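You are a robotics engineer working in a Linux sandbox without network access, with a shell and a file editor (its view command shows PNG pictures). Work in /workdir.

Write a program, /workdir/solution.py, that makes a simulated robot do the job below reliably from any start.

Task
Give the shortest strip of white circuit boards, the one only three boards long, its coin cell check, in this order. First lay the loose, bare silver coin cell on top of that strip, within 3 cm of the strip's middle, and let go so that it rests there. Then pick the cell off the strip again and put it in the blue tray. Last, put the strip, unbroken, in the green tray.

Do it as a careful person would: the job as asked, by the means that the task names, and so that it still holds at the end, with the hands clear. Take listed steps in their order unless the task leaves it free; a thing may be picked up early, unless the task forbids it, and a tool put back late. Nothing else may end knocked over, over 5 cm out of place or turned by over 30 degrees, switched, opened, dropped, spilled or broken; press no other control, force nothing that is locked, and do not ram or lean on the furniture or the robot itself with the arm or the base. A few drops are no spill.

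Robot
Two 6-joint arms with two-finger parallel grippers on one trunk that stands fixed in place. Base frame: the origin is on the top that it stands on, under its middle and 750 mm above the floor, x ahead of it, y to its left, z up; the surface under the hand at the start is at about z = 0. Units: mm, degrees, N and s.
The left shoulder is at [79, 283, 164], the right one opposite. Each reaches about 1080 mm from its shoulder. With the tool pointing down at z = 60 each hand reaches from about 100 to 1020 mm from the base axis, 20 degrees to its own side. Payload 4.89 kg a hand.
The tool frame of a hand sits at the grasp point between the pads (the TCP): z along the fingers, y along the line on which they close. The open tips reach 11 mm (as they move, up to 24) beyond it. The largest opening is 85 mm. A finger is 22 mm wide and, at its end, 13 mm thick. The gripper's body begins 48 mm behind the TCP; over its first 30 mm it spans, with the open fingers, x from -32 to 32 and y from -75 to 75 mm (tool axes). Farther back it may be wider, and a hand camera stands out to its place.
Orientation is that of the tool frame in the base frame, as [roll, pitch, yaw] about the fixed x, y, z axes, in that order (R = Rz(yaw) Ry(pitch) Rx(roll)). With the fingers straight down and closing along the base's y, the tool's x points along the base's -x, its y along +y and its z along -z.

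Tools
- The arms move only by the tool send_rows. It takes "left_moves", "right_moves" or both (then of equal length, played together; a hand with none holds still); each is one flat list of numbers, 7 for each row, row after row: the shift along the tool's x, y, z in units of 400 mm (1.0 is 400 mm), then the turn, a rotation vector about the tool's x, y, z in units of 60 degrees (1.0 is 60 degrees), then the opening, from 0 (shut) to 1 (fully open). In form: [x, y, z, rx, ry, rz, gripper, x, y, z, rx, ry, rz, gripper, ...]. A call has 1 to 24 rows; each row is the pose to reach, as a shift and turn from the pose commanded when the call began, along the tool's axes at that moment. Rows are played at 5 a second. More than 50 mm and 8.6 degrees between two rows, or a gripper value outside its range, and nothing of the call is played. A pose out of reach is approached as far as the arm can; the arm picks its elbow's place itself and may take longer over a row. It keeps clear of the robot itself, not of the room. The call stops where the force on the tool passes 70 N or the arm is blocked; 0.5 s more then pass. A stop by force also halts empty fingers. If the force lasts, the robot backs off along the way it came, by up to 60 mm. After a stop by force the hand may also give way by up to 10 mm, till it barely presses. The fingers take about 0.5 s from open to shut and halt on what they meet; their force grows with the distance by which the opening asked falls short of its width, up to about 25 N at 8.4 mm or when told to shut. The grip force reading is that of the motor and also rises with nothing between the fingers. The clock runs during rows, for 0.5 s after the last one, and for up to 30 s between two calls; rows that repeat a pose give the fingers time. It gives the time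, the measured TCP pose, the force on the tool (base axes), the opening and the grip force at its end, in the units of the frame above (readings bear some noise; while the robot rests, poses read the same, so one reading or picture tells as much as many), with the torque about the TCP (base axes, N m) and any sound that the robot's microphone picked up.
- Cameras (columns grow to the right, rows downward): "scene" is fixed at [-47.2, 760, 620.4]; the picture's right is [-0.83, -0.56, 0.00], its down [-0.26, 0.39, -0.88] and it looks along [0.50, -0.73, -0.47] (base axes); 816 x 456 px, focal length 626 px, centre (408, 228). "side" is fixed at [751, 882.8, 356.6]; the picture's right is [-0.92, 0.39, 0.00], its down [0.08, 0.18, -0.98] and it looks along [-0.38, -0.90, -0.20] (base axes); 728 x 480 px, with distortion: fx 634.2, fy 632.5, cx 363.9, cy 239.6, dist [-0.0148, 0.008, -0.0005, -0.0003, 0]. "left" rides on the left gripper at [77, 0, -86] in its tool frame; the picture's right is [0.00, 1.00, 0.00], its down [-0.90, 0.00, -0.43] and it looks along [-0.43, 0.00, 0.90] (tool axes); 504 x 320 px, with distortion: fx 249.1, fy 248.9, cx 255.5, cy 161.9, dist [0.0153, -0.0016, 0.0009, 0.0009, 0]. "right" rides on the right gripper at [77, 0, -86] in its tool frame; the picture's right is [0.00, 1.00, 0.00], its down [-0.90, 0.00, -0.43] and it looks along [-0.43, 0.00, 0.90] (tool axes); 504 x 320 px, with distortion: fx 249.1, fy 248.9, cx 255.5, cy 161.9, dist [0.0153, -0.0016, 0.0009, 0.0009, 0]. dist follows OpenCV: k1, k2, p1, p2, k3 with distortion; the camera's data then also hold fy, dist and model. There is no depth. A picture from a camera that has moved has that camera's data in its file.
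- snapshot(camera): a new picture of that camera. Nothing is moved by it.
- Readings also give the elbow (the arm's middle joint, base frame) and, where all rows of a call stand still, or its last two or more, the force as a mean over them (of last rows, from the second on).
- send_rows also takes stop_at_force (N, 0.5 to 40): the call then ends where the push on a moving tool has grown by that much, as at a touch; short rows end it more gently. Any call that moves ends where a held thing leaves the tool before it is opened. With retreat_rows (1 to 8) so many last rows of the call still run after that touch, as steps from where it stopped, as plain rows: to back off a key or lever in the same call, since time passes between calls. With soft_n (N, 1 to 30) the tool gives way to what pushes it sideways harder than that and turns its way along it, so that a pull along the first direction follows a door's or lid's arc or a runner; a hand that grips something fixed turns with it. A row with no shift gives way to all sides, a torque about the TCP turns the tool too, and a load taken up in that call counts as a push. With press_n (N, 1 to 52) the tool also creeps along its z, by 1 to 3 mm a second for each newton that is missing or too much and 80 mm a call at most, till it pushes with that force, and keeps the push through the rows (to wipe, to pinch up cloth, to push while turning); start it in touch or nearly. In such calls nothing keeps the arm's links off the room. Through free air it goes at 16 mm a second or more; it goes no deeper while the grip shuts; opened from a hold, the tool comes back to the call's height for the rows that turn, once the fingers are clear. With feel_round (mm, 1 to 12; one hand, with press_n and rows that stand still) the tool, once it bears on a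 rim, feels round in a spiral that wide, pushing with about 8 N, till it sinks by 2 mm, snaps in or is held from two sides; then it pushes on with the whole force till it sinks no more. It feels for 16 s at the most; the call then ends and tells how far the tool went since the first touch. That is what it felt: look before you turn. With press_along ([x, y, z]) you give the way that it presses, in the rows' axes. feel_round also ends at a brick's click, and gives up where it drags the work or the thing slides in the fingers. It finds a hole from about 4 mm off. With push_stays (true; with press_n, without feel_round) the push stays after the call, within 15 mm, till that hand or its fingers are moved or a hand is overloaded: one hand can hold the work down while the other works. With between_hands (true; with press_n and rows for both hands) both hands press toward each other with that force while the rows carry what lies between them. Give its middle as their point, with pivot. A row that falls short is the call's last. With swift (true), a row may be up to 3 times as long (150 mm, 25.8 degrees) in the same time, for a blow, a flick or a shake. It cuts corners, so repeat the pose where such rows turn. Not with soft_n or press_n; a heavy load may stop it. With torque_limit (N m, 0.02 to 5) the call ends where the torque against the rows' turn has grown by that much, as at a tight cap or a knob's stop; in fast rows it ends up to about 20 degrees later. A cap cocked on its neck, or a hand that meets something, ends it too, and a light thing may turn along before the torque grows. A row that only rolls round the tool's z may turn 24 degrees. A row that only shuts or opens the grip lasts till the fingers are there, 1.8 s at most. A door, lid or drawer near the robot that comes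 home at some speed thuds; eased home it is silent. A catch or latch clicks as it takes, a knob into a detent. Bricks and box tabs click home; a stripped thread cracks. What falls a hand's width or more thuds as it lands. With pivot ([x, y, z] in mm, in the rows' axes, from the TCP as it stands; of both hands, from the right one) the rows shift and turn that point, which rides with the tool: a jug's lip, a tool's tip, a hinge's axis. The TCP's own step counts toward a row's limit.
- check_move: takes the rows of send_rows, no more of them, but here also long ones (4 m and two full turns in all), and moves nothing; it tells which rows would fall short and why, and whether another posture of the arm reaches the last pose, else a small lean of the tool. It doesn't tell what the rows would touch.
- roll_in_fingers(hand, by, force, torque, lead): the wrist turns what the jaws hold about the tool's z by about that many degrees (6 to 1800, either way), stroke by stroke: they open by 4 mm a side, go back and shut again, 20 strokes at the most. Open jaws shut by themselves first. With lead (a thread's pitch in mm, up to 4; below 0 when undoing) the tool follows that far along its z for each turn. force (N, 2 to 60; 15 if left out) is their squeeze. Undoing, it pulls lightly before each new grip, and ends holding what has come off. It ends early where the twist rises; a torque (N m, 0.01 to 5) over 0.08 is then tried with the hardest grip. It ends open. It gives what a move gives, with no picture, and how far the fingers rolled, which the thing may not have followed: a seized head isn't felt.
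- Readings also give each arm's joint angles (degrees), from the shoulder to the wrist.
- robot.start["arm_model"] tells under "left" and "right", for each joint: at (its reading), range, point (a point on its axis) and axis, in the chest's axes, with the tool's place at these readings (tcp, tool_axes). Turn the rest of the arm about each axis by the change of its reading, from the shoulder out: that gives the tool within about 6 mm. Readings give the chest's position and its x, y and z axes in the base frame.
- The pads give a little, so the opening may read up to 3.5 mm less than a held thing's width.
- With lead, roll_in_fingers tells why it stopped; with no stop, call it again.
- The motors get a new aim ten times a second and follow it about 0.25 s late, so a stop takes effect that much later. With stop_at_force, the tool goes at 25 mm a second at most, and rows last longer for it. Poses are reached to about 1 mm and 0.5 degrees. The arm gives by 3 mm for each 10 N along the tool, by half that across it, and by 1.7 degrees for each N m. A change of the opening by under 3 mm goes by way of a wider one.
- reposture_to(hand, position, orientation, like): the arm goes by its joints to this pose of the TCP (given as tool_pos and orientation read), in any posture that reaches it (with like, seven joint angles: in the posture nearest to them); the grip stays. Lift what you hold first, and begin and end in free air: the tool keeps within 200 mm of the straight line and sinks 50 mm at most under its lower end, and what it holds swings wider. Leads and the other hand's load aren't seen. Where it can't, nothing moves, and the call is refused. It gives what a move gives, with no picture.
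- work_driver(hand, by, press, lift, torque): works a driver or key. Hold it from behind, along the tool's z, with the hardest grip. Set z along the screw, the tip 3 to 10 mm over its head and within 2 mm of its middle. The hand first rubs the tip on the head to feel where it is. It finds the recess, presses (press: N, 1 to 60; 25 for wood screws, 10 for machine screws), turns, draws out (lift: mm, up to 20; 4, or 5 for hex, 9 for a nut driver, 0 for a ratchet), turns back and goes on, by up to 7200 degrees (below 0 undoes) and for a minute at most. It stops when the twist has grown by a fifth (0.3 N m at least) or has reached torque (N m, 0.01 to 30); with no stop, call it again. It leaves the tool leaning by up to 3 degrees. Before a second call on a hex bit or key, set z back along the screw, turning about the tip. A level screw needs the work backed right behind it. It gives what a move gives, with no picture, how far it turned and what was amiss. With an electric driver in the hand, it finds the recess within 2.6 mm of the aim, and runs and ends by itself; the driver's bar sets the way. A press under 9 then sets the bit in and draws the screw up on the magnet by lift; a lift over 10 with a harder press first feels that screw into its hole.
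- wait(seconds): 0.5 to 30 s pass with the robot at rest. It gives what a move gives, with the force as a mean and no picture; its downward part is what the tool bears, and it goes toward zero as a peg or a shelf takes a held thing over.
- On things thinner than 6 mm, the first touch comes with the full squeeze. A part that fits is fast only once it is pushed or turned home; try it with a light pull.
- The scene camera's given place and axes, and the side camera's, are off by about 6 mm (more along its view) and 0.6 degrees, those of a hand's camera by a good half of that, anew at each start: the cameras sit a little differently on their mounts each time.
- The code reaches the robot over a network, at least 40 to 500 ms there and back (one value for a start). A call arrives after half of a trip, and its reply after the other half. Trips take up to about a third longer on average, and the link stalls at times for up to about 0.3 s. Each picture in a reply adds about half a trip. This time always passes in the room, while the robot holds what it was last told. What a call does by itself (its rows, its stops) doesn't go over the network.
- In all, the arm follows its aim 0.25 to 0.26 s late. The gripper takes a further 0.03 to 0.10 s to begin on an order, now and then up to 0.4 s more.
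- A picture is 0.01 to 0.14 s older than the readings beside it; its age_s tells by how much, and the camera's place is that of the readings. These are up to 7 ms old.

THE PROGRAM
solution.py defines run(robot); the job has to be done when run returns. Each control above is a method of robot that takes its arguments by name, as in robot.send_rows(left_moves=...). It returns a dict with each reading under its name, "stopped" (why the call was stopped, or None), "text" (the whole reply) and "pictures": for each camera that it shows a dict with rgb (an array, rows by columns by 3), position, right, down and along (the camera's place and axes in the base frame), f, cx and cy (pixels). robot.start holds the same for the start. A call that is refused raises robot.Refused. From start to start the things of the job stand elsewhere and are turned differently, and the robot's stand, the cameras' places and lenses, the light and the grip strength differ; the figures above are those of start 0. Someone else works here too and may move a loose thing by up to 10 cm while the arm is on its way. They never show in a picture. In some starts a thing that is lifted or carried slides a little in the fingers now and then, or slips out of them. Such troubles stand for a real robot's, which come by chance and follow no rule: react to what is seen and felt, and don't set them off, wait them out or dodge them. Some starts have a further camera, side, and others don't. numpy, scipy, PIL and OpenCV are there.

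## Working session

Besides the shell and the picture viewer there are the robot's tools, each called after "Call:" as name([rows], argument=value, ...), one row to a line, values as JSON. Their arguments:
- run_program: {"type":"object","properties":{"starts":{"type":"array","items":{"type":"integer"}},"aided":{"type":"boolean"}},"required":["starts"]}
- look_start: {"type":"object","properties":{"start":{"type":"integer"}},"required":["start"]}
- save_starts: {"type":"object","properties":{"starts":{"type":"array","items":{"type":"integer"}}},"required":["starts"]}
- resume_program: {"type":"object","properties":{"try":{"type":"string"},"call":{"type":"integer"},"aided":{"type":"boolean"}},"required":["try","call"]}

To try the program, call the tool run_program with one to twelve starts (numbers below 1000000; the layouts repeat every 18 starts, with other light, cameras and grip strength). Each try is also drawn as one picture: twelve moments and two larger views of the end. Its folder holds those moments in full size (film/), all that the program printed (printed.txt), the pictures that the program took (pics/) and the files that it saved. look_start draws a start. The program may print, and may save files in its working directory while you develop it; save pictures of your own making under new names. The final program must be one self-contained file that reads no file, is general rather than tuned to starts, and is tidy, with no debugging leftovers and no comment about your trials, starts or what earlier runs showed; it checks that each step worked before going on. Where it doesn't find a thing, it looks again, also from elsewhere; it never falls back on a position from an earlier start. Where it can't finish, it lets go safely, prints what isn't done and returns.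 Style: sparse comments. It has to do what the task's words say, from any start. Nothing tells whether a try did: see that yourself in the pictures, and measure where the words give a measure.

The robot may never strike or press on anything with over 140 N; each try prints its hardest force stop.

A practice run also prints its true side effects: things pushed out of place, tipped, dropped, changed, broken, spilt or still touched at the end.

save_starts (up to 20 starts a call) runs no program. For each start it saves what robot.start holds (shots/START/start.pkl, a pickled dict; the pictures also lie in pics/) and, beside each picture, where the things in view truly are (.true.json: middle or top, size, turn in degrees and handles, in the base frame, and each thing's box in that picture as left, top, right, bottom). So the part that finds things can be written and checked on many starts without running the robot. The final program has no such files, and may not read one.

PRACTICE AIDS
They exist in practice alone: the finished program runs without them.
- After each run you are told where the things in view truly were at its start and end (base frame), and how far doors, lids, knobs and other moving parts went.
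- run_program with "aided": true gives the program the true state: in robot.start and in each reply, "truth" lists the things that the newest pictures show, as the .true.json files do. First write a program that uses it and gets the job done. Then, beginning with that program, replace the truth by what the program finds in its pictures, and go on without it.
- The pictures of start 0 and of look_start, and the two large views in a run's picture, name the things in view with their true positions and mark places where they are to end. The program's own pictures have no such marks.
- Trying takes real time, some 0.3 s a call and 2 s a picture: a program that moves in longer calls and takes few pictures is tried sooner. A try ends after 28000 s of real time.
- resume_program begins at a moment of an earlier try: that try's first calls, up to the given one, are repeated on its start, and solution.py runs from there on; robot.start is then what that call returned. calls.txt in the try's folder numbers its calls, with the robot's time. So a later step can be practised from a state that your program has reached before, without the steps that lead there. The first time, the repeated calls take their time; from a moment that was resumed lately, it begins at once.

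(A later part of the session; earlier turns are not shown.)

```bash
cd /workdir && cat p_vis.py
```

```text
# ---------------------------------------------------------------- pictures

def disc(radius):
    return cv2.getStructuringElement(cv2.MORPH_ELLIPSE, (2 * radius + 1,) * 2)


def table_grid(middle, half, step, z):
    nx, ny = (np.broadcast_to(half, 2) / step).astype(int)
    x, y = np.meshgrid(np.arange(-nx, nx + 1), np.arange(-ny, ny + 1), indexing='ij')
    return np.dstack([middle[0] + x * step, middle[1] + y * step, np.full(x.shape, z)]).astype(np.float32)


def edge_at(profile):
    step = np.maximum(np.diff(profile), 0) ** 2
    return (step * (np.arange(len(step)) + 0.5)).sum() / (step.sum() + 1e-9)


class Lens:
    """A hand camera's white level and mounting error, from pictures taken with open fingers."""
    PAD_DEPTH, TIP_DEPTH, TIP_DROP = 122.0, 117.0, 20.0

    def __init__(self, pictures, opening):
        stack = np.array([p['rgb'] for p in pictures], np.float32)
        pixels = stack[:, ::4, ::4].reshape(-1, 3)
        low, high = np.percentile(pixels.sum(1), [65, 90])
        self.white = np.median(pixels[(pixels.sum(1) >= low) & (pixels.sum(1) <= high)], 0)
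        self.shift = np.zeros(3)
        brightest, p = stack.mean(3).max(0), pictures[0]
        try:
            (u0, v0), (u1, v1) = self.pad_marks(brightest), self.pad_marks(brightest[:, ::-1])
        except (IndexError, ValueError):
            return
        u1 = brightest.shape[1] - u1
        back = p['f'] * opening / (u1 - u0) - self.PAD_DEPTH
        shift = np.array([(p['cx'] - (u0 + u1) / 2) * (self.PAD_DEPTH + back) / p['f'],
                          self.TIP_DROP - ((v0 + v1) / 2 - p['cy']) * (self.TIP_DEPTH + back) / p['f'],
                          -back])
        if abs(v0 - v1) < 4 and np.linalg.norm(shift) < 15:
            self.shift = shift

    @staticmethod
    def pad_marks(picture):
        """Innermost column and top row of the pad in the picture's left half."""
        part = picture[170:280, 100:230]
        dark, light = np.percentile(part, [10, 75])
        labels, _ = ndi.label(ndi.binary_opening(part < dark + 0.25 * (light - dark)))
        pad = labels == np.bincount(labels[labels > 0]).argmax()
        top = np.flatnonzero(pad.sum(1) >= 3)[0]
        corner = np.flatnonzero(pad[top + 1])[-1]
        inner = np.flatnonzero(pad[:top + 40].any(0))[-1]
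        row = int(np.flatnonzero(pad[:, inner - 1]).mean())
        return (96.5 + inner + edge_at(part[row - 3:row + 4, inner - 4:inner + 7].mean(0)),
                161.5 + top + edge_at(-part[top - 9:top + 4, corner - 9:corner - 2].mean(1)))


class View:
    """A hand camera's picture, scaled so that the table top is white."""

    def __init__(self, picture, lens, tcp, turn, opening, load_length=0.0):
        self.rgb = np.asarray(picture['rgb'], np.float32) / lens.white
        self.axes = np.array([picture['right'], picture['down'], picture['along']], np.float32)
        self.position = (picture['position'] + lens.shift @ self.axes).astype(np.float32)
        self.focal = np.float32([picture['f'], picture.get('fy', picture['f'])])
        self.centre = np.float32([picture['cx'], picture['cy']]) - 0.5
        self.dist = [float(k) for k in picture.get('dist', np.zeros(5))]
        fingers = np.zeros(self.rgb.shape[:2], np.uint8)
        boxes, tip = finger_boxes(opening), reach(opening)
        if load_length:
            boxes.append(((-load_length / 2 - 3, load_length / 2 + 3), (0, opening / 2), (tip - 10, tip)))
        for side in (-1, 1):
            for xs, ys, zs in boxes:
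                corners = tcp + turn.apply([(x, side * y, z) for x in xs for y in ys for z in zs])
                cv2.fillConvexPoly(fingers, cv2.convexHull(self.project(corners).astype(np.int32)), 1)
        self.open = 1 - cv2.dilate(fingers, disc(6)).astype(np.float32)

    def project(self, points):
        q = (np.asarray(points, np.float32) - self.position) @ self.axes.T
        depth = np.maximum(q[..., 2], 1)
        x, y = np.clip(q[..., 0] / depth, -2, 2), np.clip(q[..., 1] / depth, -2, 2)
        k1, k2, p1, p2, k3 = self.dist
        r2 = x * x + y * y
        k = 1 + r2 * (k1 + r2 * (k2 + r2 * k3))
        return np.stack([x * k + 2 * p1 * x * y + p2 * (r2 + 2 * x * x),
                         y * k + 2 * p2 * x * y + p1 * (r2 + 2 * y * y)], -1) * self.focal + self.centre

    def sample(self, grid, image=None):
        """The picture at the grid's points, and which of them it shows."""
        uv = self.project(grid)
        values = cv2.remap(self.rgb if image is None else image, uv, None, cv2.INTER_LINEAR,
                           borderMode=cv2.BORDER_REPLICATE)
        return values, cv2.remap(self.open, uv, None, cv2.INTER_LINEAR) > 0.99


def tint(rgb, colour):
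    own, others = (2, [0, 1]) if colour == 'blue' else (1, [0, 2])
    return (rgb[..., own] - rgb[..., others].max(-1)) / (rgb[..., own] + 0.1) > 0.15


def coloured(rgb):
    return tint(rgb, 'blue') | tint(rgb, 'green')


def blur(image, sigma):
    return cv2.GaussianBlur(image, (0, 0), sigma)


def slopes(rgb, step):
    return np.gradient(blur(rgb, 0.6 / step), step, axis=(0, 1))


def offsets(half, step):
    n = int(half / step)
    return np.stack(np.mgrid[-n:n + 1, -n:n + 1], -1) * step


def mean_under(image, weights):
    return cv2.filter2D(image, -1, (weights / np.abs(weights).sum()).astype(np.float32))


def best_two(maps):
    """Mean of the two best views at each point; -1 stands for not seen."""
    ranked = np.sort(maps, 0)
    if len(maps) == 1:
        return ranked[0]
    return np.where(ranked[-2] > -1, (ranked[-1] + ranked[-2]) / 2, ranked[-1] - 0.1)


def peaks(score, grid, least, count, apart):
    score, found = score.copy(), []
    while len(found) < count and score.max() > least:
        at = np.unravel_index(score.argmax(), score.shape)
        found.append((grid[at][:2].astype(float), float(score[at]), at))
        score[np.linalg.norm(grid[..., :2] - grid[at][:2], axis=-1) < apart] = -1
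    return found


# ---------------------------------------------------------------- finding things

def sectors(step, half, count, sharpness):
    """Distance and direction of the points around a middle, and soft wedges that share them out."""
    spots = offsets(half, step)
    radius, angle = np.linalg.norm(spots, axis=-1), np.arctan2(spots[..., 1], spots[..., 0])
    ways = np.arange(count) * 2 * np.pi / count
    return radius, angle, [np.maximum(np.cos(angle - way), 0) ** sharpness for way in ways]


def edge_energy(image, step):
    return sum(slope ** 2 for slope in slopes(image, step))


def rim_arcs(rgb, step, faint=0.01):
    """How well each sixth of a 20 mm circle lies on an edge."""
    gx, gy = slopes(rgb, step)
    energy = (gx * gx + gy * gy).mean(2) + faint ** 2
    straight, slanted = (gx * gx - gy * gy).mean(2) / energy, (2 * gx * gy).mean(2) / energy
    radius, angle, wedges = sectors(step, 13, 6, 2)
    arcs = []
    for wedge in wedges:
        arc = np.exp(-0.5 * ((radius - CELL_RADIUS) / 0.7) ** 2) * wedge
        arc /= arc.sum()
        arcs.append(cv2.filter2D(straight, -1, arc * np.cos(2 * angle))
                    + cv2.filter2D(slanted, -1, arc * np.sin(2 * angle)))
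    return np.array(arcs)


def sharp_arcs(rgb, step):
    """The same without soft edges, such as those of shadows."""
    return rim_arcs(rgb - blur(rgb, 1.5 / step), step, 0.02)


def cell_score(view, grid, step):
    """High on a plain silver disc on open ground; a cell holder has a slot, and board on two sides."""
    rgb, seen = view.sample(grid)
    grey, hue, arcs = rgb.mean(2), coloured(rgb), rim_arcs(rgb, step)
    radius, _, wedges = sectors(step, 20, 8, 4)
    red = edge_energy(rgb[..., 0].copy(), step)
    busy = red / (red + 0.04 ** 2) + boardness(rgb, step) / 2
    sides = [mean_under(busy, wedge * (radius > 13.5) * (radius < 19)) for wedge in wedges]
    odd = ((grey < 0.33) & ~hue) | (rgb[..., 0] > 2 * rgb[..., 2])
    level = mean_under(grey, radius < 7.5) + 0.05
    slot = mean_under(np.sqrt(edge_energy(rgb, step).mean(2)), radius < 5) / level
    brown = mean_under(rgb[..., 0] - rgb[..., 2], radius < 7.5) / level
    odd = mean_under(np.float32(odd), (radius > 9) & (radius < 14))
    faults = (np.minimum(sides[:4], sides[4:]).max(0) + 2 * mean_under(np.float32(hue), radius < 7.5)
              + 2.2 * np.maximum(slot - 0.04, 0) + 2 * np.maximum(brown - 0.09, 0)
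              + 2 * np.maximum(0.35 - level, 0) + np.maximum(odd - 0.3, 0))
    score = 0.4 * (arcs.min(0) + arcs.mean(0)) + 0.9 * sharp_arcs(rgb, step).mean(0) - faults
    seen = mean_under(np.float32(seen), radius < 12) > 0.99
    return np.where(seen, np.maximum(score, -0.9), -1).astype(np.float32)


def find_rim(view, middle, half, z):
    """The cell's outline alone, for when it lies in the hand's shadow where it is expected."""
    step = 0.5
    grid = table_grid(middle, half + 15, step, z)
    rgb, _ = view.sample(grid)
    arcs = sharp_arcs(rgb / np.median(rgb), step)
    score = np.where(np.linalg.norm(grid[..., :2] - middle, axis=-1) < half, (arcs.mean(0) + arcs.min(0)) / 2, -1)
    return [Place(xy, 0.0, value) for xy, value, _ in peaks(score, grid, 0.19, 1, 15)]


def find_cells(views, middle, half, z, least):
    step = 0.5 if np.max(half) < 100 else 1.25
    grid = table_grid(middle, np.add(half, 20), step, z)
    maps = [cell_score(view, grid, step) for view in views]
    if len(maps) > 1:
        maps = [cv2.dilate(m, disc(1)) for m in maps]
    score = best_two(maps)
    score[(np.abs(grid[..., :2] - middle[:2]) > half).any(-1)] = -1
    return [Place(xy, 0.0, value) for xy, value, _ in peaks(score, grid, least, 5, 15)]


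def boardness(rgb, step):
    """Near 1 on circuit boards: they are speckled, never brown like stains, and greenish unless they glare."""
    rgb = blur(rgb, 0.6 / step)
    grey = rgb.mean(2)
    ground = blur(grey, 1.8 / step)
    rough = blur(np.minimum(np.abs(grey - ground) / (ground + 0.05), 0.04), 1.5 / step)
    soft = blur(rgb, 1.0 / step)
    green = (soft[..., 1] - soft[..., 0]) / (soft[..., 1] + 0.01)
    boards = np.interp(rough, (0.01, 0.022), (0, 1)) * np.interp(green, (-0.025, 0.0, 0.03), (0, 0.65, 1))
    return np.where((ground < 0.25) | coloured(rgb), 0, boards).astype(np.float32)


def find_cell_on(view, strip, z):
    """On the strip the cell shows as a round gap in the boards."""
    step = 0.5
    grid = table_grid(strip.xy, 55, step, z)
    rgb, seen = view.sample(grid)
    boards = boardness(rgb, step)
    shown = (seen & inside(strip, grid[..., :2], STRIP_WIDTH - 2, STRIP_LENGTH - 2)).astype(np.float32)
    radius = np.linalg.norm(offsets(15, step), axis=-1)
    within, beyond = (mean_under(boards * shown, part) / np.maximum(mean_under(shown, part), 0.2)
                      for part in (radius < CELL_RADIUS - 1, (radius > CELL_RADIUS + 1) & (radius < 15)))
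    score = np.where(mean_under(shown, radius < CELL_RADIUS) > 0.5, beyond - within, -1)
    return [Place(xy, 0.0, value) for xy, value, _ in peaks(score, grid, 0.5, 1, 15)]


def find_strips(views, middle, half, z, least):
    """Boards that make up a 34 x 63 mm rectangle and go on at none of their sides.
    Along its middle there may be metal instead: the cell, or the holders if it has turned over."""
    step, turn = (1.0, 2) if np.max(half) < 100 else (2.0, 10)
    grid = table_grid(middle, np.add(half, 45), step, z)
    marks, filled, count = np.zeros((3, *grid.shape[:2]), np.float32)
    for view in views:
        rgb, seen = view.sample(grid)
        boards = boardness(rgb, step)
        metal = np.interp(np.abs(rgb.mean(2) - 1), (0.15, 0.3), (0, 0.9)) * ~coloured(rgb)
        marks += boards * seen
        filled += np.maximum(boards, metal) * seen
        count += seen
    marks, filled = marks / np.maximum(count, 1), filled / np.maximum(count, 1)
    around = np.maximum(marks, np.float32(count == 0) / 2)
    scores, yaws = [], np.arange(-90, 90, turn)
    for yaw in yaws:
        across, along = np.moveaxis(turned(offsets(50, step), -yaw), -1, 0)
        wide, long = np.abs(across) - STRIP_WIDTH / 2, np.abs(along) - STRIP_LENGTH / 2
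        thirds = [(wide < 0) & (np.abs(along - k * STRIP_LENGTH / 3) < STRIP_LENGTH / 6) for k in (-1, 0, 1)]
        boards = [np.minimum(mean_under(marks, third & (wide > -7)), mean_under(filled, third)) for third in thirds]
        sides = [mean_under(around, (wide > 0) & (wide < 9) & (long < 0) & (across * k > 0)) for k in (-1, 1)]
        sides += [mean_under(around, (long > 0) & (long < 9) & (wide < 0) & (along * k > 0)) for k in (-1, 1)]
        scores.append((np.mean(boards, 0) + np.minimum(boards[0], boards[2])
                       - np.mean(sides, 0) - np.max(sides, 0)) / 2)
    score, best = np.max(scores, 0), np.argmax(scores, 0)
    score[(np.abs(grid[..., :2] - middle[:2]) > half).any(-1)] = -1
    return [Place(xy, float(yaws[best[at]]), value) for xy, value, at in peaks(score, grid, least, 3, 40)]


def find_tray(views, colour):
    """The outline on which the views agree at the height of the rim."""
    step = 2.0
    grid = table_grid(WORK_MIDDLE, WORK_HALF, step, TRAY_HEIGHT)
    votes, count = np.zeros(grid.shape[:2]), np.zeros(grid.shape[:2])
    for view in views:
        rgb, seen = view.sample(grid)
        votes += seen & tint(rgb, colour)
        count += seen
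    mask = cv2.morphologyEx((votes > 0.7 * count).astype(np.uint8), cv2.MORPH_OPEN, disc(1))
    best = None
    for outline in cv2.findContours(mask, cv2.RETR_EXTERNAL, cv2.CHAIN_APPROX_SIMPLE)[0]:
        xy, size, yaw = cv2.minAreaRect(grid[outline[:, 0, 1], outline[:, 0, 0], :2])
        misfit = abs(min(size) - TRAY_WIDTH) + abs(max(size) - TRAY_LENGTH)
        if misfit < 70 and (best is None or -misfit > best.score):
            best = Place(np.array(xy), yaw if size[0] < size[1] else yaw + 90, -misfit)
    return best


def clutter(view, grid):
    """Which points of a 1 mm grid are not bare, and which are seen. Edges are judged in red, where stains are faint."""
    rgb, seen = view.sample(grid)
    red = rgb[..., 0].copy()
    sharp = np.sqrt(edge_energy(red, 1.0)) > 0.06 * (blur(red, 1.5) + 0.1)
    dark = (rgb.mean(2) < 0.4) & ~coloured(rgb)
    boards = cv2.erode(boardness(rgb, 1.0), disc(3)) > 0.5
    return seen & (sharp | dark | boards), seen


class TallThings:
    """The space that dark things such as the fan may fill: what no view sees through."""
    STEP, RISE, LEVELS = 4.0, 8.0, np.arange(28.0, 133.0, 8.0)

    def __init__(self):
        self.grid = np.concatenate([table_grid(WORK_MIDDLE, WORK_HALF, self.STEP, z) for z in self.LEVELS])
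        self.dark = np.zeros(self.grid.shape[:2], np.int32)
        self.free = np.zeros(self.grid.shape[:2], np.int32)
        self.room = None

    def add(self, view):
        grey = np.where(coloured(view.rgb), 1, view.rgb.mean(2))
        black = cv2.morphologyEx((grey < 0.33).astype(np.uint8), cv2.MORPH_OPEN, disc(1))
        bulk = cv2.morphologyEx(cv2.dilate(black, disc(14)) & (grey < 0.6), cv2.MORPH_CLOSE, disc(6))
        holes, _ = ndi.label(bulk == 0)
        bulk |= (np.bincount(holes.ravel()) < 3000)[holes]
        values, seen = view.sample(self.grid, bulk.astype(np.float32))
        self.dark += seen & (values > 0.2)
        self.free += seen & (values <= 0.2)
        self.room = None

    def filled(self):
        solid = (self.dark >= 2) & (self.free <= self.dark // 5)
        layers = np.logical_and.accumulate(solid.reshape(len(self.LEVELS), -1, solid.shape[1]), 0).sum(0)
        layers = cv2.morphologyEx(layers.astype(np.uint8), cv2.MORPH_CLOSE, disc(5))
        return layers > np.arange(len(self.LEVELS))[:, None, None]

    def heights(self, points):
        layers = self.filled().sum(0)
        index = (points[..., :2] - self.grid[0, 0, :2]) / self.STEP
        return ndi.map_coordinates(np.r_[0, self.LEVELS][layers], np.moveaxis(index, -1, 0), order=0, mode='nearest')

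    def clearance(self, points):
        """Distance to the nearest tall thing; below 0 inside one."""
        if self.room is None:
            solid = np.pad(self.filled(), ((0, 5), (0, 0), (0, 0)))
            sizes = (self.RISE, self.STEP, self.STEP)
            self.room = (ndi.distance_transform_edt(~solid, sampling=sizes)
                         - ndi.distance_transform_edt(solid, sampling=sizes))
        index = ((points - self.grid[0, 0]) / (self.STEP, self.STEP, self.RISE))[..., [2, 0, 1]]
        return ndi.map_coordinates(self.room, np.moveaxis(index, -1, 0), order=1, mode='nearest')
```

```bash
cd /workdir && sed -n 1,520p p_job.py
```

```text
# ---------------------------------------------------------------- arms

def attitude(yaw, lean):
    """Fingers down, closing across the yaw; a lean tips the hand away from its camera's side."""
    return Rotation.from_euler('yz', [180 + lean, yaw], degrees=True)


def hand_points(opening):
    """Points on the fingers, body, camera and collar, from the middle between the tips, in tool axes."""
    boxes = finger_boxes(opening) + [((-18, 18), (0, max(56, opening / 2 + 33)), (-85, -42)),
                                     ((-32, 32), (0, 38), (-85, -48)), ((40, 100), (0, 15), (-125, -82))]
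    points = [point for box in boxes for point in
              product(*[np.linspace(*span, 2 + int(np.ptp(span) / 18)) for span in box])]
    points += [(52 * np.cos(a), 52 * np.sin(a), z) for a in np.linspace(0, np.pi, 13) for z in (-83, -100)]
    points = np.array(points) - (0, 0, reach(opening))
    return np.vstack([points, points * (1, -1, 1)])


class Hand:
    """One arm. Its place is that of the point between the finger tips."""

    def __init__(self, robot, side):
        self.robot, self.side = robot, side
        self.sign = 1 if side == 'left' else -1
        self.base = np.array(robot.start['arm_model'][side]['point'][0][:2], float)
        self.lens, self.yaw, self.order, self.load_length = None, 0.0, 85.0, 0.0
        self.read(robot.start)

    def read(self, reply):
        self.tcp = np.array(reply[self.side + '_tool_pos'], float)
        self.turn = Rotation.from_euler('xyz', reply[self.side + '_orientation'], degrees=True)
        self.opening = float(reply[self.side + '_grip_width'])
        self.tip = self.tcp + self.turn.apply([0, 0, reach(self.opening)])
        closing, along = self.turn.apply([[0, 1, 0], [0, 0, 1]])
        self.yaw += (np.degrees(np.arctan2(-closing[0], closing[1])) - self.yaw + 180) % 360 - 180
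        self.lean = float(np.degrees(np.arcsin(-turned(along[:2], -self.yaw)[0])))
        return reply.get('stopped')

    def yaws(self, xy, yaws):
        """Those of the yaws, give or take a full turn, that the wrist reaches at this place."""
        way = np.asarray(xy)[:2] - self.base
        middle = np.degrees(np.arctan2(way[1], way[0]) + self.sign * np.arcsin(133 / max(np.hypot(*way), 200)))
        return [yaw + k for yaw in yaws for k in (-360, 0, 360) if abs(yaw + k - middle) <= 165]

    def play(self, rows, **options):
        moves = [float(value) for row in rows for value in row]
        return self.read(self.robot.send_rows(**{self.side + '_moves': moves}, **options))

    def follow(self, stops, step=40.0, touch=None):
        """Goes through stops of x, y, z, yaw and lean in straight lines; returns why it stopped early, if it did."""
        goals = [np.r_[stop[:3] - attitude(*stop[3:]).apply([0, 0, reach(self.opening)]), stop[3:]] for stop in stops]
        for _ in range(12):
            poses, back = [np.r_[self.tcp, self.yaw, self.lean]], self.turn.inv()
            for goal in goals:
                way = goal - poses[-1]
                count = int(max(np.linalg.norm(way[:3]) / step, np.linalg.norm(way[3:]) / 7.5)) + 1
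                poses.extend(np.linspace(poses[-1], goal, count + 1)[1:])
            poses, goals = poses[1:24], poses[24:]
            rows = [[*back.apply(pose[:3] - self.tcp) / 400,
                     *(back * attitude(*pose[3:])).as_rotvec(degrees=True) / 60, self.order / 85] for pose in poses]
            stopped = self.play(rows + rows[-1:], **({'stop_at_force': touch} if touch else {}))
            if stopped or not goals:
                return stopped
        return 'no headway'

    def move(self, tip, yaw=None, lean=None, **options):
        stop = np.r_[tip, self.yaw if yaw is None else yaw, self.lean if lean is None else lean]
        return self.follow([stop], **options)

    def set_fingers(self, opening, steps=1):
        ramp = [*np.linspace(self.order, opening, steps + 1)[1:], opening, opening]
        self.order = opening
        self.play([[0] * 6 + [width / 85] for width in ramp])

    def picture(self):
        picture = self.robot.snapshot(camera=self.side)['pictures'][self.side]
        return picture, self.tcp, self.turn, self.opening, self.load_length

    def view(self):
        picture, *pose = self.picture()
        return View(picture, self.lens, *pose)


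# ---------------------------------------------------------------- the job

Load = namedtuple('Load', 'name width length gap')
Grasp = namedtuple('Grasp', 'yaw lean shift')
CELL = Load('cell', 2 * CELL_RADIUS, 2 * CELL_RADIUS, 33.0)
STRIP = Load('strip', STRIP_WIDTH, STRIP_LENGTH, 50.0)
STRIP_BY_ENDS = Load('strip', STRIP_LENGTH, STRIP_WIDTH, 79.0)
LOOK_Z, SAFE_Z, STRIP_HOVER, CELL_HOVER, HEADROOM = 150.0, 200.0, 55.0, 22.0, 10.0
TOUCH, SQUEEZE, LIGHT_SQUEEZE, TRIES = 3.0, 7.5, 5.5, 10
SURE = 0.5
# The left hand's x, y and lean; the right hand mirrors them.
SURVEY_STOPS = [(610, 290, 0), (610, 90, 0), (540, 60, 25), (540, 260, 25),
                (560, 480, 25), (420, 480, 25), (380, 260, 25), (380, 70, 25)]
# Lean, shift along the pads and their cost. A leaning hand grips with the pads' low corners.
STANCES = [(0, 0, 0), (0, 4, 20), (0, -4, 20), (0, 7.5, 60), (0, -7.5, 60), (18, -8.5, 280), (-18, 8.5, 280)]


def best(places):
    return max(places, key=lambda place: place.score, default=None)


class Job:
    def __init__(self, robot):
        self.hands = [Hand(robot, 'left'), Hand(robot, 'right')]
        self.hand, self.load, self.hold = self.hands[0], None, None
        self.tall = TallThings()
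        self.cell, self.strip, self.trays = None, None, {}
        self.views, self.looks, self.blocked = [], [], []

    # -- getting about

    def rise(self, z):
        if self.hand.tip[2] < z - 5:
            self.hand.move(np.r_[self.hand.tip[:2], z], step=25)

    def fly(self, tip, yaw, lean=0.0):
        """A move above everything on the bench."""
        self.rise(LOOK_Z)
        for _ in range(2):
            self.hand.move(np.asarray(tip, float), yaw, lean)
            if np.linalg.norm(self.hand.tip - tip) < 8:
                break

    def use(self, hand):
        if hand is not self.hand:
            self.fly([*(self.hand.base + (380, 60 * self.hand.sign)), 280], 0.0)
            self.hand = hand

    def use_nearest(self, *places):
        def stretch(hand):
            return max(distance(hand.base, xy) for xy in places)
        if not self.load and stretch(self.hand) > 810:
            self.use(min(self.hands, key=stretch))

    # -- looking

    def survey(self, offset=(0, 0), yaw=0.0):
        """Pictures of the bench; an empty hand hands over to the other for its half."""
        self.views = []
        for hand in [self.hand] if self.load else self.hands[::-1]:
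            self.use(hand)
            if not self.load and hand.order < 85:
                self.rise(LOOK_Z)
                hand.set_fingers(85.0)
            shots = []
            for x, y, lean in SURVEY_STOPS:
                self.fly([x + offset[0], hand.sign * y + offset[1], 220], hand.sign * yaw, lean)
                shots.append(hand.picture())
            hand.lens = hand.lens or Lens([shot[0] for shot in shots], hand.opening)
            self.views += [View(picture, hand.lens, *pose) for picture, *pose in shots]
        for view in self.views:
            self.tall.add(view)
        for colour in ('blue', 'green'):
            self.trays[colour] = find_tray(self.views, colour) or self.trays.get(colour)

    def surveys(self):
        """The newest survey's views, then new ones from more and more other places."""
        yield self.views
        for offset, yaw in (((0, 0), 0.0), ((-70, 40), 25.0), ((20, -50), -25.0)):
            self.survey(offset, yaw)
            yield self.views

    def look_at(self, xy, z=LOOK_Z, wanted=0.0):
        """A picture from above a place, from a side on which nothing tall hides it."""
        self.use_nearest(xy)

        def cost(yaw):
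            sight = np.linspace(np.r_[xy, 0], np.r_[xy + turned((-57, 0), yaw), z + 110], 20)[3:10]
            return max(0, 22 - self.tall.clearance(sight).min()) + abs(yaw - wanted) / 15
        yaw = min(self.hand.yaws(xy, np.arange(-180, 180, 45)), key=cost)
        self.fly(np.r_[xy + turned((20, 0), yaw), z], yaw)
        view = self.hand.view()
        self.tall.add(view)
        self.looks = self.looks[-2:] + [(xy, view)]
        return view

    def floor_at(self, xy):
        trays = filter(None, self.trays.values())
        return TRAY_FLOOR if any(inside(tray, xy, TRAY_WIDTH, TRAY_LENGTH) for tray in trays) else 0.0

    def on_strip(self, xy):
        return self.strip is not None and inside(self.strip, xy, STRIP_WIDTH, STRIP_LENGTH)

    def under_cell(self, xy):
        return self.floor_at(xy) + (STRIP_HEIGHT if self.on_strip(xy) else 0.0)

    def see_cell(self, view, xy, half):
        z = self.under_cell(xy) + CELL_HEIGHT
        found = find_rim(view, xy, half, z) if half < CELL_RADIUS else find_cells([view], xy, half, z, 0.32)
        found += [cell for cell in find_cell_on(view, self.strip, self.under_cell(self.strip.xy) + CELL_HEIGHT)
                  if distance(cell.xy, xy) < half]
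        return best(found)

    def see_strip(self, view, xy, half):
        return best(find_strips([view], xy, half, self.floor_at(xy) + STRIP_HEIGHT, 0.4))

    def confirm(self, see, xy, half):
        """Looks at a place, if need be from two sides, until the thing is seen well in the middle."""
        sides, finds = [0.0, -90.0 * self.hand.sign], []
        for _ in range(4):
            found = see(self.look_at(xy, wanted=sides[0]), xy, half)
            if found and distance(found.xy, xy) > 15:
                xy = found.xy
                continue
            finds += [found] if found else []
            sides.pop(0)
            if not sides or (found and found.score >= SURE):
                break
        return best(finds)

    def locate(self, name, last, see, find):
        """A doubtful find is taken only when a new survey shows nothing better."""
        finds = []
        for fresh, guesses in enumerate(chain([[last] if last else []], map(find, self.surveys()))):
            for guess in guesses:
                found = self.confirm(see, guess.xy, 110 if guess is last or guess.score >= SURE else 30)
                if found and found.score >= SURE:
                    return found
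                finds += [found] if found else []
            if finds and fresh >= 2:
                self.look_at(best(finds).xy)
                return best(finds)
        raise Trouble(f'the {name} is nowhere to be seen')

    def locate_cell(self):
        self.cell = self.locate('cell', self.cell, self.see_cell,
                                lambda views: find_cells(views, WORK_MIDDLE, WORK_HALF, CELL_HEIGHT, 0.25)[:3])

    def locate_strip(self):
        self.strip = self.locate('strip', self.strip, self.see_strip,
                                 lambda views: find_strips(views, WORK_MIDDLE, WORK_HALF, STRIP_HEIGHT, 0.35)[:2])

    def locate_tray(self, colour):
        found = self.trays.get(colour)
        for _ in range(2):
            found = found and find_tray([self.look_at(found.xy, 240)], colour)
            if found and found.score > -30:
                break
        else:
            found = next(filter(None, (find_tray(views, colour) for views in self.surveys())), None)
        if not found:
            raise Trouble(f'the {colour} tray is nowhere to be seen')
        self.trays[colour] = found

    # -- choosing how to come down

    def low_things(self, xy):
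        view = min(self.looks[::-1], key=lambda look: distance(look[0], xy) > 20)[1]
        grid = table_grid(xy, 70, 1.0, self.floor_at(xy) + 3)
        covered, points = clutter(view, grid)[0], grid[..., :2]
        for tray in filter(None, self.trays.values()):
            covered |= (inside(tray, points, TRAY_WIDTH, TRAY_LENGTH)
                        & ~inside(tray, points, TRAY_WIDTH - 14, TRAY_LENGTH - 14))
        points = points[covered]
        if self.on_strip(xy):
            return points[~inside(self.strip, points, STRIP_WIDTH + 12, STRIP_LENGTH + 12)]
        return points[np.linalg.norm(points - xy, axis=1) > CELL_RADIUS + 5]

    def crowding(self, tip, yaw, lean, opening, low=()):
        """How badly the hand would fit at this pose."""
        room = self.tall.clearance(tip + attitude(yaw, lean).apply(hand_points(opening))).min()
        cost = max(0, 20 - room) ** 2
        if len(low):
            beyond = np.abs(turned(low - tip[:2], -yaw)) - (11, opening / 2 + 13)
            cost += 3 * max(0, 9 - np.sort(beyond.max(1))[:6].mean()) ** 2
        for xy, grasp in self.blocked:
            if distance(xy, tip) < 15 and grasp.lean == lean:
                cost += 400 * np.exp(-(((yaw - grasp.yaw + 180) % 360 - 180) / 25) ** 2)
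        return cost

    def plan(self, xy, z, load, yaws):
        """The grasp with the most room; the hand leans or stands off only where it has to."""
        low, options = self.low_things(xy), []
        for yaw, (lean, shift, cost) in product(self.hand.yaws(xy, yaws), STANCES):
            tip = np.r_[xy + turned((shift, 0), yaw), z + 11 * abs(np.sin(np.radians(lean)))]
            cost += self.crowding(tip, yaw, lean, load.gap, low) + abs(yaw) / 30
            options.append((cost, Grasp(yaw, lean, shift)))
        return min(options)

    def relief(self, middle, half):
        """How high things may stand around a place. What the last looks don't show bare counts as high as a tray."""
        grid = table_grid(middle, half, 1.0, 3.0)
        points = grid[..., :2]
        covered, seen = np.any([clutter(view, grid) for _, view in self.looks], 0)
        patches, _ = ndi.label(covered)
        covered &= (np.bincount(patches.ravel()) > 40)[patches]
        heights = np.where(covered | ~seen, TRAY_HEIGHT, 0.0)
        heights[np.linalg.norm(points - self.cell.xy, axis=-1) < CELL_RADIUS + 6] = 0
        heights[inside(self.strip, points, STRIP_WIDTH + 14, STRIP_LENGTH + 14)] = STRIP_HEIGHT
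        for tray in self.trays.values():
            heights[inside(tray, points, TRAY_WIDTH, TRAY_LENGTH)] = TRAY_HEIGHT
        return np.maximum(cv2.dilate(heights, disc(6)), cv2.dilate(self.tall.heights(grid), disc(10)))

    def route(self, xy, yaw):
        """The way with one bend that stays lowest, so that a slipping load neither bounces nor rolls off."""
        hand, load = self.hand, self.load
        middle, half = (hand.tip[:2] + xy) / 2, int(distance(hand.tip, xy) / 2) + 200
        relief = self.relief(middle, half)
        corners = list(product(np.linspace(-load.length / 2, load.length / 2, 5), (-load.width / 2, load.width / 2), [0]))
        points, yaws = np.vstack([hand_points(hand.opening), corners]), np.linspace(hand.yaw, yaw, 21)
        swept = np.array([attitude(turn, self.hold.lean).apply(points) for turn in yaws])
        options = []
        for bend in middle + offsets(120, 15).reshape(-1, 2):
            way = np.vstack([np.linspace(hand.tip[:2], bend, 11), np.linspace(bend, xy, 11)[1:]])
            i, j = np.clip(swept[..., :2] + way[:, None] - middle + half, 0, 2 * half).astype(int).T
            z = ndi.maximum_filter1d((relief[i, j].T - swept[..., 2]).max(1), 3).clip(4) + HEADROOM
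            cost = np.linalg.norm(np.diff(way, axis=0), axis=1) @ (z[1:] * z[:-1])
            options.append((cost, np.c_[way, z, yaws, np.full(len(z), self.hold.lean)]))
        return min(options, key=lambda option: option[0])[1]

    # -- taking and putting

    def holding(self):
        return -2.5 < self.hand.opening - self.load.width < 4

    def descend(self, xy, z, grasp):
        """Feels its way down till the fingers' lowest edge is at z; returns if it touched, and the height."""
        hand = self.hand
        corner = 11 * abs(np.sin(np.radians(grasp.lean)))
        tip = np.r_[xy + turned((grasp.shift, 0), grasp.yaw), z + corner]
        far = np.linalg.norm(tip - hand.tip) > 30
        stopped = hand.move(tip, grasp.yaw, grasp.lean, step=5.0 if far else 2.0, touch=TOUCH)
        return bool(stopped), hand.tip[2] - corner

    def back_off(self, xy, grasp):
        self.blocked.append((xy, grasp))
        self.rise(LOOK_Z)
        return False

    def pick(self, load, place, floor, grasp, see):
        hand = self.hand
        self.fly(np.r_[place.xy + turned((grasp.shift, 0), grasp.yaw), LOOK_Z], grasp.yaw, grasp.lean)
        hand.set_fingers(load.gap)
        if self.descend(place.xy, floor + (CELL_HOVER if load is CELL else STRIP_HOVER), grasp)[0]:
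            return self.back_off(place.xy, grasp)
        now = see(hand.view(), place.xy, 8)
        if not now or distance(now.xy, place.xy) > 6:
            return self.back_off(place.xy, grasp)
        if self.descend(now.xy, floor + 10, grasp)[0]:
            return self.back_off(place.xy, grasp)
        z = self.descend(now.xy, floor - 6, grasp)[1]
        if z > floor + 2.5:
            return self.back_off(place.xy, grasp)
        # The tips come down as they shut. The thin cell needs them to stay on the surface.
        if load is not CELL:
            self.descend(now.xy, z + reach(load.width) - reach(load.gap), grasp)
        hand.set_fingers(load.width - (LIGHT_SQUEEZE if grasp.lean else SQUEEZE), steps=7)
        self.load, self.hold, hand.load_length = load, grasp, load.length
        if self.holding():
            hand.move(hand.tip + (0, 0, 4 if grasp.lean else 12), step=4.0)
        if self.holding():
            return True
        self.let_go()
        return False

    def let_go(self):
        self.hand.set_fingers(self.load.gap, steps=3)
        self.load, self.hand.load_length = None, 0.0
        self.hand.move(self.hand.tip + (0, 0, 15), step=5.0)
        self.rise(LOOK_Z)

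    def lost(self):
        """Notes where the load left the fingers, if it has."""
        if self.holding():
            return False
        print(f'The {self.load.name} slipped out of the fingers.')
        setattr(self, self.load.name, Place(self.hand.tip[:2].copy(), self.hand.yaw + 90, 0.0))
        self.let_go()
        return True

    def carry(self, xy, yaw):
        """Ends high enough for a look at what lies below."""
        stops = self.route(xy, yaw)
        stops[-1, 2] = max(stops[-1, 2], CELL_HOVER + STRIP_HEIGHT)
        self.hand.follow(stops, step=20.0)
        return not self.lost()

    def put(self, xy, floor, yaw):
        """Lets go only once the load bears on something at the height expected."""
        grasp = self.hold._replace(yaw=yaw)
        self.hand.move(np.r_[xy + turned((grasp.shift, 0), yaw), self.hand.tip[2]], step=10.0)
        if self.lost():
            return False
        touched, z = self.descend(xy, floor + 10, grasp)
        if not touched and self.holding():
            touched, z = self.descend(xy, floor - 6, grasp)
        if self.lost():
            return False
        if touched and -3 < z - floor < 4 + self.load.length / 4:
            self.let_go()
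            return True
        if z > floor:
            self.blocked.append((xy, grasp))
        self.rise(STRIP_HOVER)
        return False

    def put_yaw(self, xy, z, yaws):
        def cost(yaw):
            tip = np.r_[xy + turned((self.hold.shift, 0), yaw), z]
            return abs(yaw - self.hand.yaw) / 15 + self.crowding(tip, yaw, self.hold.lean, self.load.gap)
        return min(self.hand.yaws(xy, yaws), key=cost)

    def draw_out(self, xy, floor):
        """A leaning grip is too poor for carrying: slides the cell to where an upright hand has room."""
        hand, low = self.hand, self.low_things(xy)

        def cost(way):
            sliding = [self.crowding(hand.tip + way * k, hand.yaw, hand.lean, CELL.gap, low) for k in (0.5, 1)]
            return sum(sliding) + self.crowding(np.r_[xy, floor] + way, hand.yaw, 0, CELL.gap, low)
        way = min((np.r_[turned((32, 0), angle), 0] for angle in range(0, 360, 15)), key=cost)
        hand.move(hand.tip + way, step=4.0, touch=TOUCH)
        self.cell = self.cell._replace(xy=xy + way[:2])
        self.let_go()

    def pick_cell(self, bound_for):
        xy = self.cell.xy
        self.use_nearest(xy, bound_for)
        floor = self.under_cell(xy)
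        yaws = self.strip.yaw + (np.array([0, 180]) if self.on_strip(xy) else np.arange(0, 360, 10))
        if not self.pick(CELL, self.cell, floor, self.plan(xy, floor, CELL, yaws)[1], self.see_cell):
            return False
        if self.hold.lean and not self.on_strip(xy):
            self.draw_out(xy, floor)
        return self.load is not None

    def pick_strip(self, bound_for):
        xy = self.strip.xy
        self.use_nearest(xy, bound_for)
        floor = self.floor_at(xy)
        cost, grasp = self.plan(xy, floor, STRIP, self.strip.yaw + np.array([-90, 90]))
        other_cost, other = self.plan(xy, floor, STRIP_BY_ENDS, self.strip.yaw + np.array([0, 180]))
        if other_cost + 100 < cost:
            return self.pick(STRIP_BY_ENDS, self.strip, floor, other, self.see_strip)
        return self.pick(STRIP, self.strip, floor, grasp, self.see_strip)

    def lay_on_strip(self):
        """Looks for the strip once more on arrival, with the cell in hand."""
        for _ in range(5):
            yaw = self.put_yaw(self.strip.xy, STRIP_HEIGHT, self.strip.yaw + np.array([0, 180]))
            if not self.carry(self.strip.xy + turned((25, 0), yaw), yaw):
                return False
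            now = self.see_strip(self.hand.view(), self.strip.xy, 12)
            if now and distance(now.xy, self.strip.xy) < 8 and abs((now.yaw - self.strip.yaw + 90) % 180 - 90) < 15:
                self.strip = best([self.strip, now])
                if self.put(self.strip.xy, self.under_cell(self.strip.xy), yaw):
                    self.cell = self.strip
                    return True
            else:
                self.locate_strip()
            if not self.load or self.lost():
                return False
        raise Trouble('the cell could not be laid on the strip')

    def put_in_tray(self, colour):
        """Looks on arrival whether the tray's floor is still below."""
        for _ in range(5):
            tray, load = self.trays[colour], self.load
            yaw = self.put_yaw(tray.xy, TRAY_FLOOR, tray.yaw + np.arange(0, 360, 180 if load is STRIP_BY_ENDS else 90))
            if not self.carry(tray.xy + turned((20, 0), yaw), yaw):
                return
            grid = table_grid(tray.xy, 80, 3.0, 20)
            rgb, seen = self.hand.view().sample(grid)
            seen &= inside(tray, grid[..., :2], TRAY_WIDTH - 16, TRAY_LENGTH - 16)
            if seen.sum() > 100 and tint(rgb, colour)[seen].mean() > 0.85:
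                if self.put(tray.xy, TRAY_FLOOR, yaw):
                    setattr(self, load.name, Place(tray.xy, yaw + 90, 0.0))
            else:
                self.locate_tray(colour)
            if not self.load or self.lost():
                return
        raise Trouble(f'the {self.load.name} could not be put in the {colour} tray')

    # -- the three steps, each repeated until a picture shows it done

    def in_tray(self, place, colour):
        if distance(place.xy, self.trays[colour].xy) < 100:
            self.locate_tray(colour)
        return inside(self.trays[colour], place.xy, TRAY_WIDTH - 10, TRAY_LENGTH - 10)

    def cell_onto_strip(self):
        laid = False
        for attempts_left in range(TRIES, -1, -1):
            self.locate_strip()
            self.locate_cell()
            if laid and inside(self.strip, self.cell.xy, STRIP_WIDTH - 8, 44):
                return
            laid = attempts_left and self.pick_cell(self.strip.xy) and self.lay_on_strip()
        raise Trouble('the cell does not get onto the strip')

    def cell_into_tray(self):
        for _ in range(TRIES):
            if self.pick_cell(self.trays['blue'].xy):
                self.put_in_tray('blue')
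            if distance(self.cell.xy, self.strip.xy) < 60:
                self.locate_strip()
            self.locate_cell()
            if self.in_tray(self.cell, 'blue'):
                return
        raise Trouble('the cell does not get into the blue tray')

    def strip_into_tray(self):
        self.locate_strip()
        for _ in range(TRIES):
            if self.pick_strip(self.trays['green'].xy):
                self.put_in_tray('green')
            self.locate_strip()
            if self.in_tray(self.strip, 'green'):
                return
        raise Trouble('the strip does not get into the green tray')

    def recheck_cell(self):
        self.locate_cell()
        if not self.in_tray(self.cell, 'blue'):
            self.cell_into_tray()

    def prepare(self):
        self.survey()
```

```bash
cd /workdir && sed -n 520,560p p_job.py; cat p_dev.py; cat ev.py; cat sm.sh; cat ld.py; cat t23.py; ls runs | tail -30
```

```text
        self.survey()
        for colour in ('blue', 'green'):
            if not self.trays[colour]:
                self.locate_tray(colour)

    def stand_clear(self):
        if self.load:
            self.hand.move(np.r_[self.hand.tip[:2], 0.0], step=5.0, touch=TOUCH)
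            self.let_go()
        self.rise(SAFE_Z)


def run(robot):
    job = Job(robot)
    steps = [('lay the cell on the strip', job.cell_onto_strip),
             ('put the cell in the blue tray', job.cell_into_tray),
             ('put the strip in the green tray', job.strip_into_tray),
             ('see that the cell is still in the blue tray', job.recheck_cell)]
    try:
        job.prepare()
        while steps:
            steps[0][1]()
            steps.pop(0)
        print('Done: the cell was laid on the strip and is in the blue tray; the strip is in the green tray.')
    except (Trouble, robot.Refused) as trouble:
        print(f'Stopped: {trouble}. Not done: ' + '; '.join(name for name, _ in steps) + '.')
    job.stand_clear()


# ---- development logging
import pickle as _pk, traceback as _tb, functools as _ft
_run = run
def run(robot):
    out = open('trace.txt', 'w'); views = []; state = {'t': 0, 'depth': 0, 'n': 0, 'truth': {}}
    np.set_printoptions(suppress=True, precision=1, linewidth=200)
    def log(*a): print('%6.1f #%d' % (state['t'], state['n']), '  ' * state['depth'], *a, file=out, flush=True)
    def short(v):
        if isinstance(v, Place): return 'P(%.1f,%.1f y%.0f s%.2f)' % (*v.xy, v.yaw, v.score)
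        if isinstance(v, Grasp): return 'G(%.0f,%.0f,%.0f)' % tuple(v)
        if isinstance(v, Load): return v.name
        if isinstance(v, (float, np.floating)): return '%.1f' % v
        if isinstance(v, np.ndarray): return str(v) if v.size < 5 else '..'
        if isinstance(v, (tuple, list)): return '(' + ' '.join(short(x) for x in v) + ')'
        if isinstance(v, (str, int, bool, np.bool_)) or v is None: return str(v)
        return '.'
    def truth(r):
        for t in r.get('truth', []):
            k = t['name'] + (str(len([1 for u in r['truth'][:r['truth'].index(t)] if u['name'] == t['name']])) if 'tray' in t['name'] else '')
            if ('coin' in k or 'shortest' in k or 'tray' in k):
                v = (t['centre'], t.get('yaw'), t.get('tilt'))
                if state['truth'].get(k) != v and 'tray' not in k: log('TRUTH', k[:8], *v)
                state['truth'][k] = v
    class R:
        start, Refused = robot.start, robot.Refused
        def send_rows(s, **k):
            r = robot.send_rows(**k); state['t'] = r['time_s']; state['n'] += 1; h = 'left' if 'left_moves' in k else 'right'
            extra = [l for l in r['text'].split('\n') if 'reach' in l or 'sound' in l or 'heard' in l]
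            log('>', h[0], len(k[h + '_moves']) // 7, r[h + '_tool_pos'], 'w', r[h + '_grip_width'], 'F', r[h + '_contact_force'][2], (r['stopped'] or '')[:110], *extra); truth(r); return r
        def wait(s, **k):
            r = robot.wait(**k); state['t'] = r['time_s']; state['n'] += 1; return r
        def snapshot(s, **k):
            r = robot.snapshot(**k); state['n'] += 1; log('snap', len(views)); truth(r); state['last'] = r; return r
    def wrap(cls, name):
        f = getattr(cls, name)
        @_ft.wraps(f)
        def g(self, *a, **k):
            quiet = name in ('see_cell', 'see_strip', 'plan', 'descend', 'put_yaw')
            if not quiet: log(name, short(a))
            state['depth'] += 1
            try: r = f(self, *a, **k)
            finally: state['depth'] -= 1
            if quiet or r is not None: log(name, short(a) if quiet else '', '=>', short(r))
            return r
        setattr(cls, name, g)
    for n in dir(Job):
        if n in ('survey see_cell see_strip locate_cell locate_strip locate_tray plan pick put carry descend put_yaw lay_on_strip put_in_tray cell_onto_strip cell_into_tray strip_into_tray back_off use in_tray draw_out').split(): wrap(Job, n)
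    _pic = Hand.picture
    def picture(self):
        p = _pic(self); q = dict(p[0]); q['rgb'] = np.asarray(q['rgb'], np.uint8)
        views.append((self.side, q, p[1], p[2].as_quat(), p[3], dict(state['truth']), p[4])); return p
    Hand.picture = picture
    import os as _os
    rng = np.random.default_rng(int(abs(robot.start['left_contact_force'][0] * 1000 + robot.start['right_contact_force'][1] * 70 + robot.start['left_tool_pos'][0] * 10)))
    todo = dict(FAULTS)
    _route = Job.route
    def route(self, xy, yaw):
        st = _route(self, xy, yaw); log('route', st[10, :2], st[:, 2].astype(int))
        key = 'drop_' + self.load.name + ('2' if self.load is CELL and distance(xy, self.trays['blue'].xy) < 40 else '')
        if todo.get(key) and distance(xy, self.hand.tip) > 50:
            todo[key] -= 1; h = self.hand
            ds = np.r_[0, np.linalg.norm(np.diff(st[:, :3], axis=0), axis=1)].cumsum(); k = int(np.searchsorted(ds, rng.uniform(*todo.get('span', (0.1, 0.9))) * ds[-1]))
            h.follow(st[:k + 1], step=20.0)
            if self.holding():
                log('FAULT', key, h.tip); o = h.order; h.set_fingers(self.load.width + 1.5); h.set_fingers(o)
            return np.r_[h.tip, h.yaw, h.lean][None]
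        return st
    Job.route = route
    def falsify(cls, name, key, act):
        f = getattr(cls, name)
        def g(self, *a):
            if todo.get(key):
                todo[key] -= 1; d = turned((rng.uniform(15, 100), 0), rng.uniform(0, 360)); log('FAULT', key, d); act(self, d, *a)
            return f(self, *a)
        setattr(cls, name, g)
    mv = lambda p, d: p._replace(xy=p.xy + d)
    falsify(Job, 'pick_cell', 'cell', lambda j, d, *a: setattr(j, 'cell', mv(j.cell, d)))
    falsify(Job, 'lay_on_strip', 'lay', lambda j, d: setattr(j, 'strip', mv(j.strip, d)))
    falsify(Job, 'pick_strip', 'strip', lambda j, d, *a: setattr(j, 'strip', mv(j.strip, d)))
    falsify(Job, 'put_in_tray', 'tray', lambda j, d, c: j.trays.update({c: mv(j.trays[c], d)}))
    try: _run(R())
    except Exception: log(_tb.format_exc()); raise
    finally: _pk.dump(views, open('views.pkl', 'wb'))
import sys,re,glob
# compact list of the unusual events in traces
for d in sys.argv[1:]:
  for f in sorted(glob.glob(f'runs/{d}*/trace.txt'),key=lambda f:int(re.search(r'start(\d+)',f)[1])):
    L=open(f).read().split('\n'); ev=[]; low={}
    for l in L:
        m=re.match(r' *([\d.]+) (#\d+) +(.*)',l)
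        if not m:
            if l.strip(): ev.append(l.strip()[:80])
            continue
        n,t=m[2],m[3]
        if 'left the tool' in t: ev.append(n+' LEFT')
        elif t.startswith(('FAULT','draw_out (')): ev.append(n+' '+t[:40])
        elif 'stopped' in t and 'as much as' not in t: ev.append(n+' '+t[t.index('stopped'):][:70])
        elif t.startswith('see_') and t.endswith('None'): ev.append(n+' '+t[:8]+t[t.index(']')+1:].split(')')[0]+'=None')
        elif t.startswith(('back_off (','survey (')) and n!='#0': ev.append(n+' '+t[:8])
        elif re.match(r'(pick|put|in_tray)  => False',t): ev.append(n+' '+t.split()[0]+'=F')
        elif t.startswith('plan') and not re.search(r'G\(-?\d+,0,0\)',t): ev.append(n+' '+t.split('=> ')[1]) if ' strip ' not in t else 0
        elif t.startswith('see_'):
            k=t[4:9]+t[t.index(']')+1:].split(')')[0]; s=float(re.search(r's([\d.]+)\)',t)[1]); low[k]=min(low.get(k,9),s)
            a=re.search(r'\[ *(-?[\d.]+) +(-?[\d.]+) *\].*P\((-?[\d.]+),(-?[\d.]+)',t); dd=((float(a[1])-float(a[3]))**2+(float(a[2])-float(a[4]))**2)**.5
            if dd>9: ev.append(n+' '+t[4:9]+' moved %.0f'%dd)
    print(f.split('/')[1],' '.join(k.replace(' ','')+':%.2f'%v for k,v in low.items()),'|',', '.join(ev))
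#!/bin/sh
# decisions only
for d in "$@"; do echo "=== $d"; grep -E 'see_|plan|back_off|=> False|survey|locate_tray|Trace|Error|reach|sound|heard|_onto_|_into_|descend.*True' runs/$d/trace.txt | sed -E 's/^ *([0-9.]+) (#[0-9]+) +/\2 /; s/see_(cell|strip) \(\. /see_\1 (/' | cut -c1-130; done
import pickle, numpy as np, cv2, importlib, sys
import solution as S
from scipy.spatial.transform import Rotation
np.set_printoptions(suppress=True, precision=2, linewidth=200)
def load(run):
    raw = pickle.load(open(f'runs/{run}/views.pkl','rb'))
    lens = {}
    for side in ('left','right'):
        ps = [r for r in raw if r[0]==side][:(6 if run<'014' else 8)]
        if ps: lens[side] = S.Lens([p[1] for p in ps], ps[0][4])
    views = [S.View(r[1], lens[r[0]], r[2], Rotation.from_quat(r[3]), r[4], *r[6:]) for r in raw]
    return raw, views, lens
def sheet(imgs, cols, path, scale=1):
    h = max(i.shape[0] for i in imgs); w = max(i.shape[1] for i in imgs)
    rows = (len(imgs)+cols-1)//cols
    out = np.zeros((rows*h, cols*w, 3), np.uint8)
    for k,i in enumerate(imgs):
        if i.dtype!=np.uint8: i = np.clip(i*200,0,255).astype(np.uint8)
        if i.ndim==2: i = np.dstack([i]*3)
        out[k//cols*h:k//cols*h+i.shape[0], k%cols*w:k%cols*w+i.shape[1]] = i
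    out = cv2.resize(out, None, fx=scale, fy=scale, interpolation=cv2.INTER_CUBIC)
    cv2.imwrite(path, out[...,::-1])
from ds import *
import importlib.util
pos=[];neg=[];err=[]
for run,i,r,v in allviews(('012','013','016')):
    if i<(16 if run>'014' else 12) or r[2][2]>200: continue
    t=r[5]['shortest circuit board strip']; c=np.array(t[0])
    if c[2]>9 or S.distance(c,r[2])>45: continue
    P=S.find_strips([v],c[:2],110 if r[2][2]>140 else 12,c[2]+3,0.0)
    hit=[p for p in P if S.distance(p.xy,c)<8]
    pos.append((round(hit[0].score,2) if hit else 0,run,i,t[2])); neg+=[(round(p.score,2),run,i,tuple(p.xy)) for p in P if S.distance(p.xy,c)>=8]
    if hit: err.append((S.distance(hit[0].xy,c),abs((hit[0].yaw-t[1]+90)%180-90)))
print(len(pos),sorted(pos)[:14],np.median([p[0] for p in pos])); print([n[:3] for n in sorted(neg)[-4:]]); print(np.percentile(err,[50,95,100],axis=0))
013_start12
013_start13
013_start14
013_start15
013_start16
013_start17
014_start18
014_start19
014_start20
014_start21
014_start22
014_start23
014_start24
014_start25
014_start26
014_start27
014_start28
014_start32
015_start23
015_start26
015_start27
015_start28
016_start1
016_start19
016_start29
016_start30
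016_start31
016_start33
016_start34
016_start37
```

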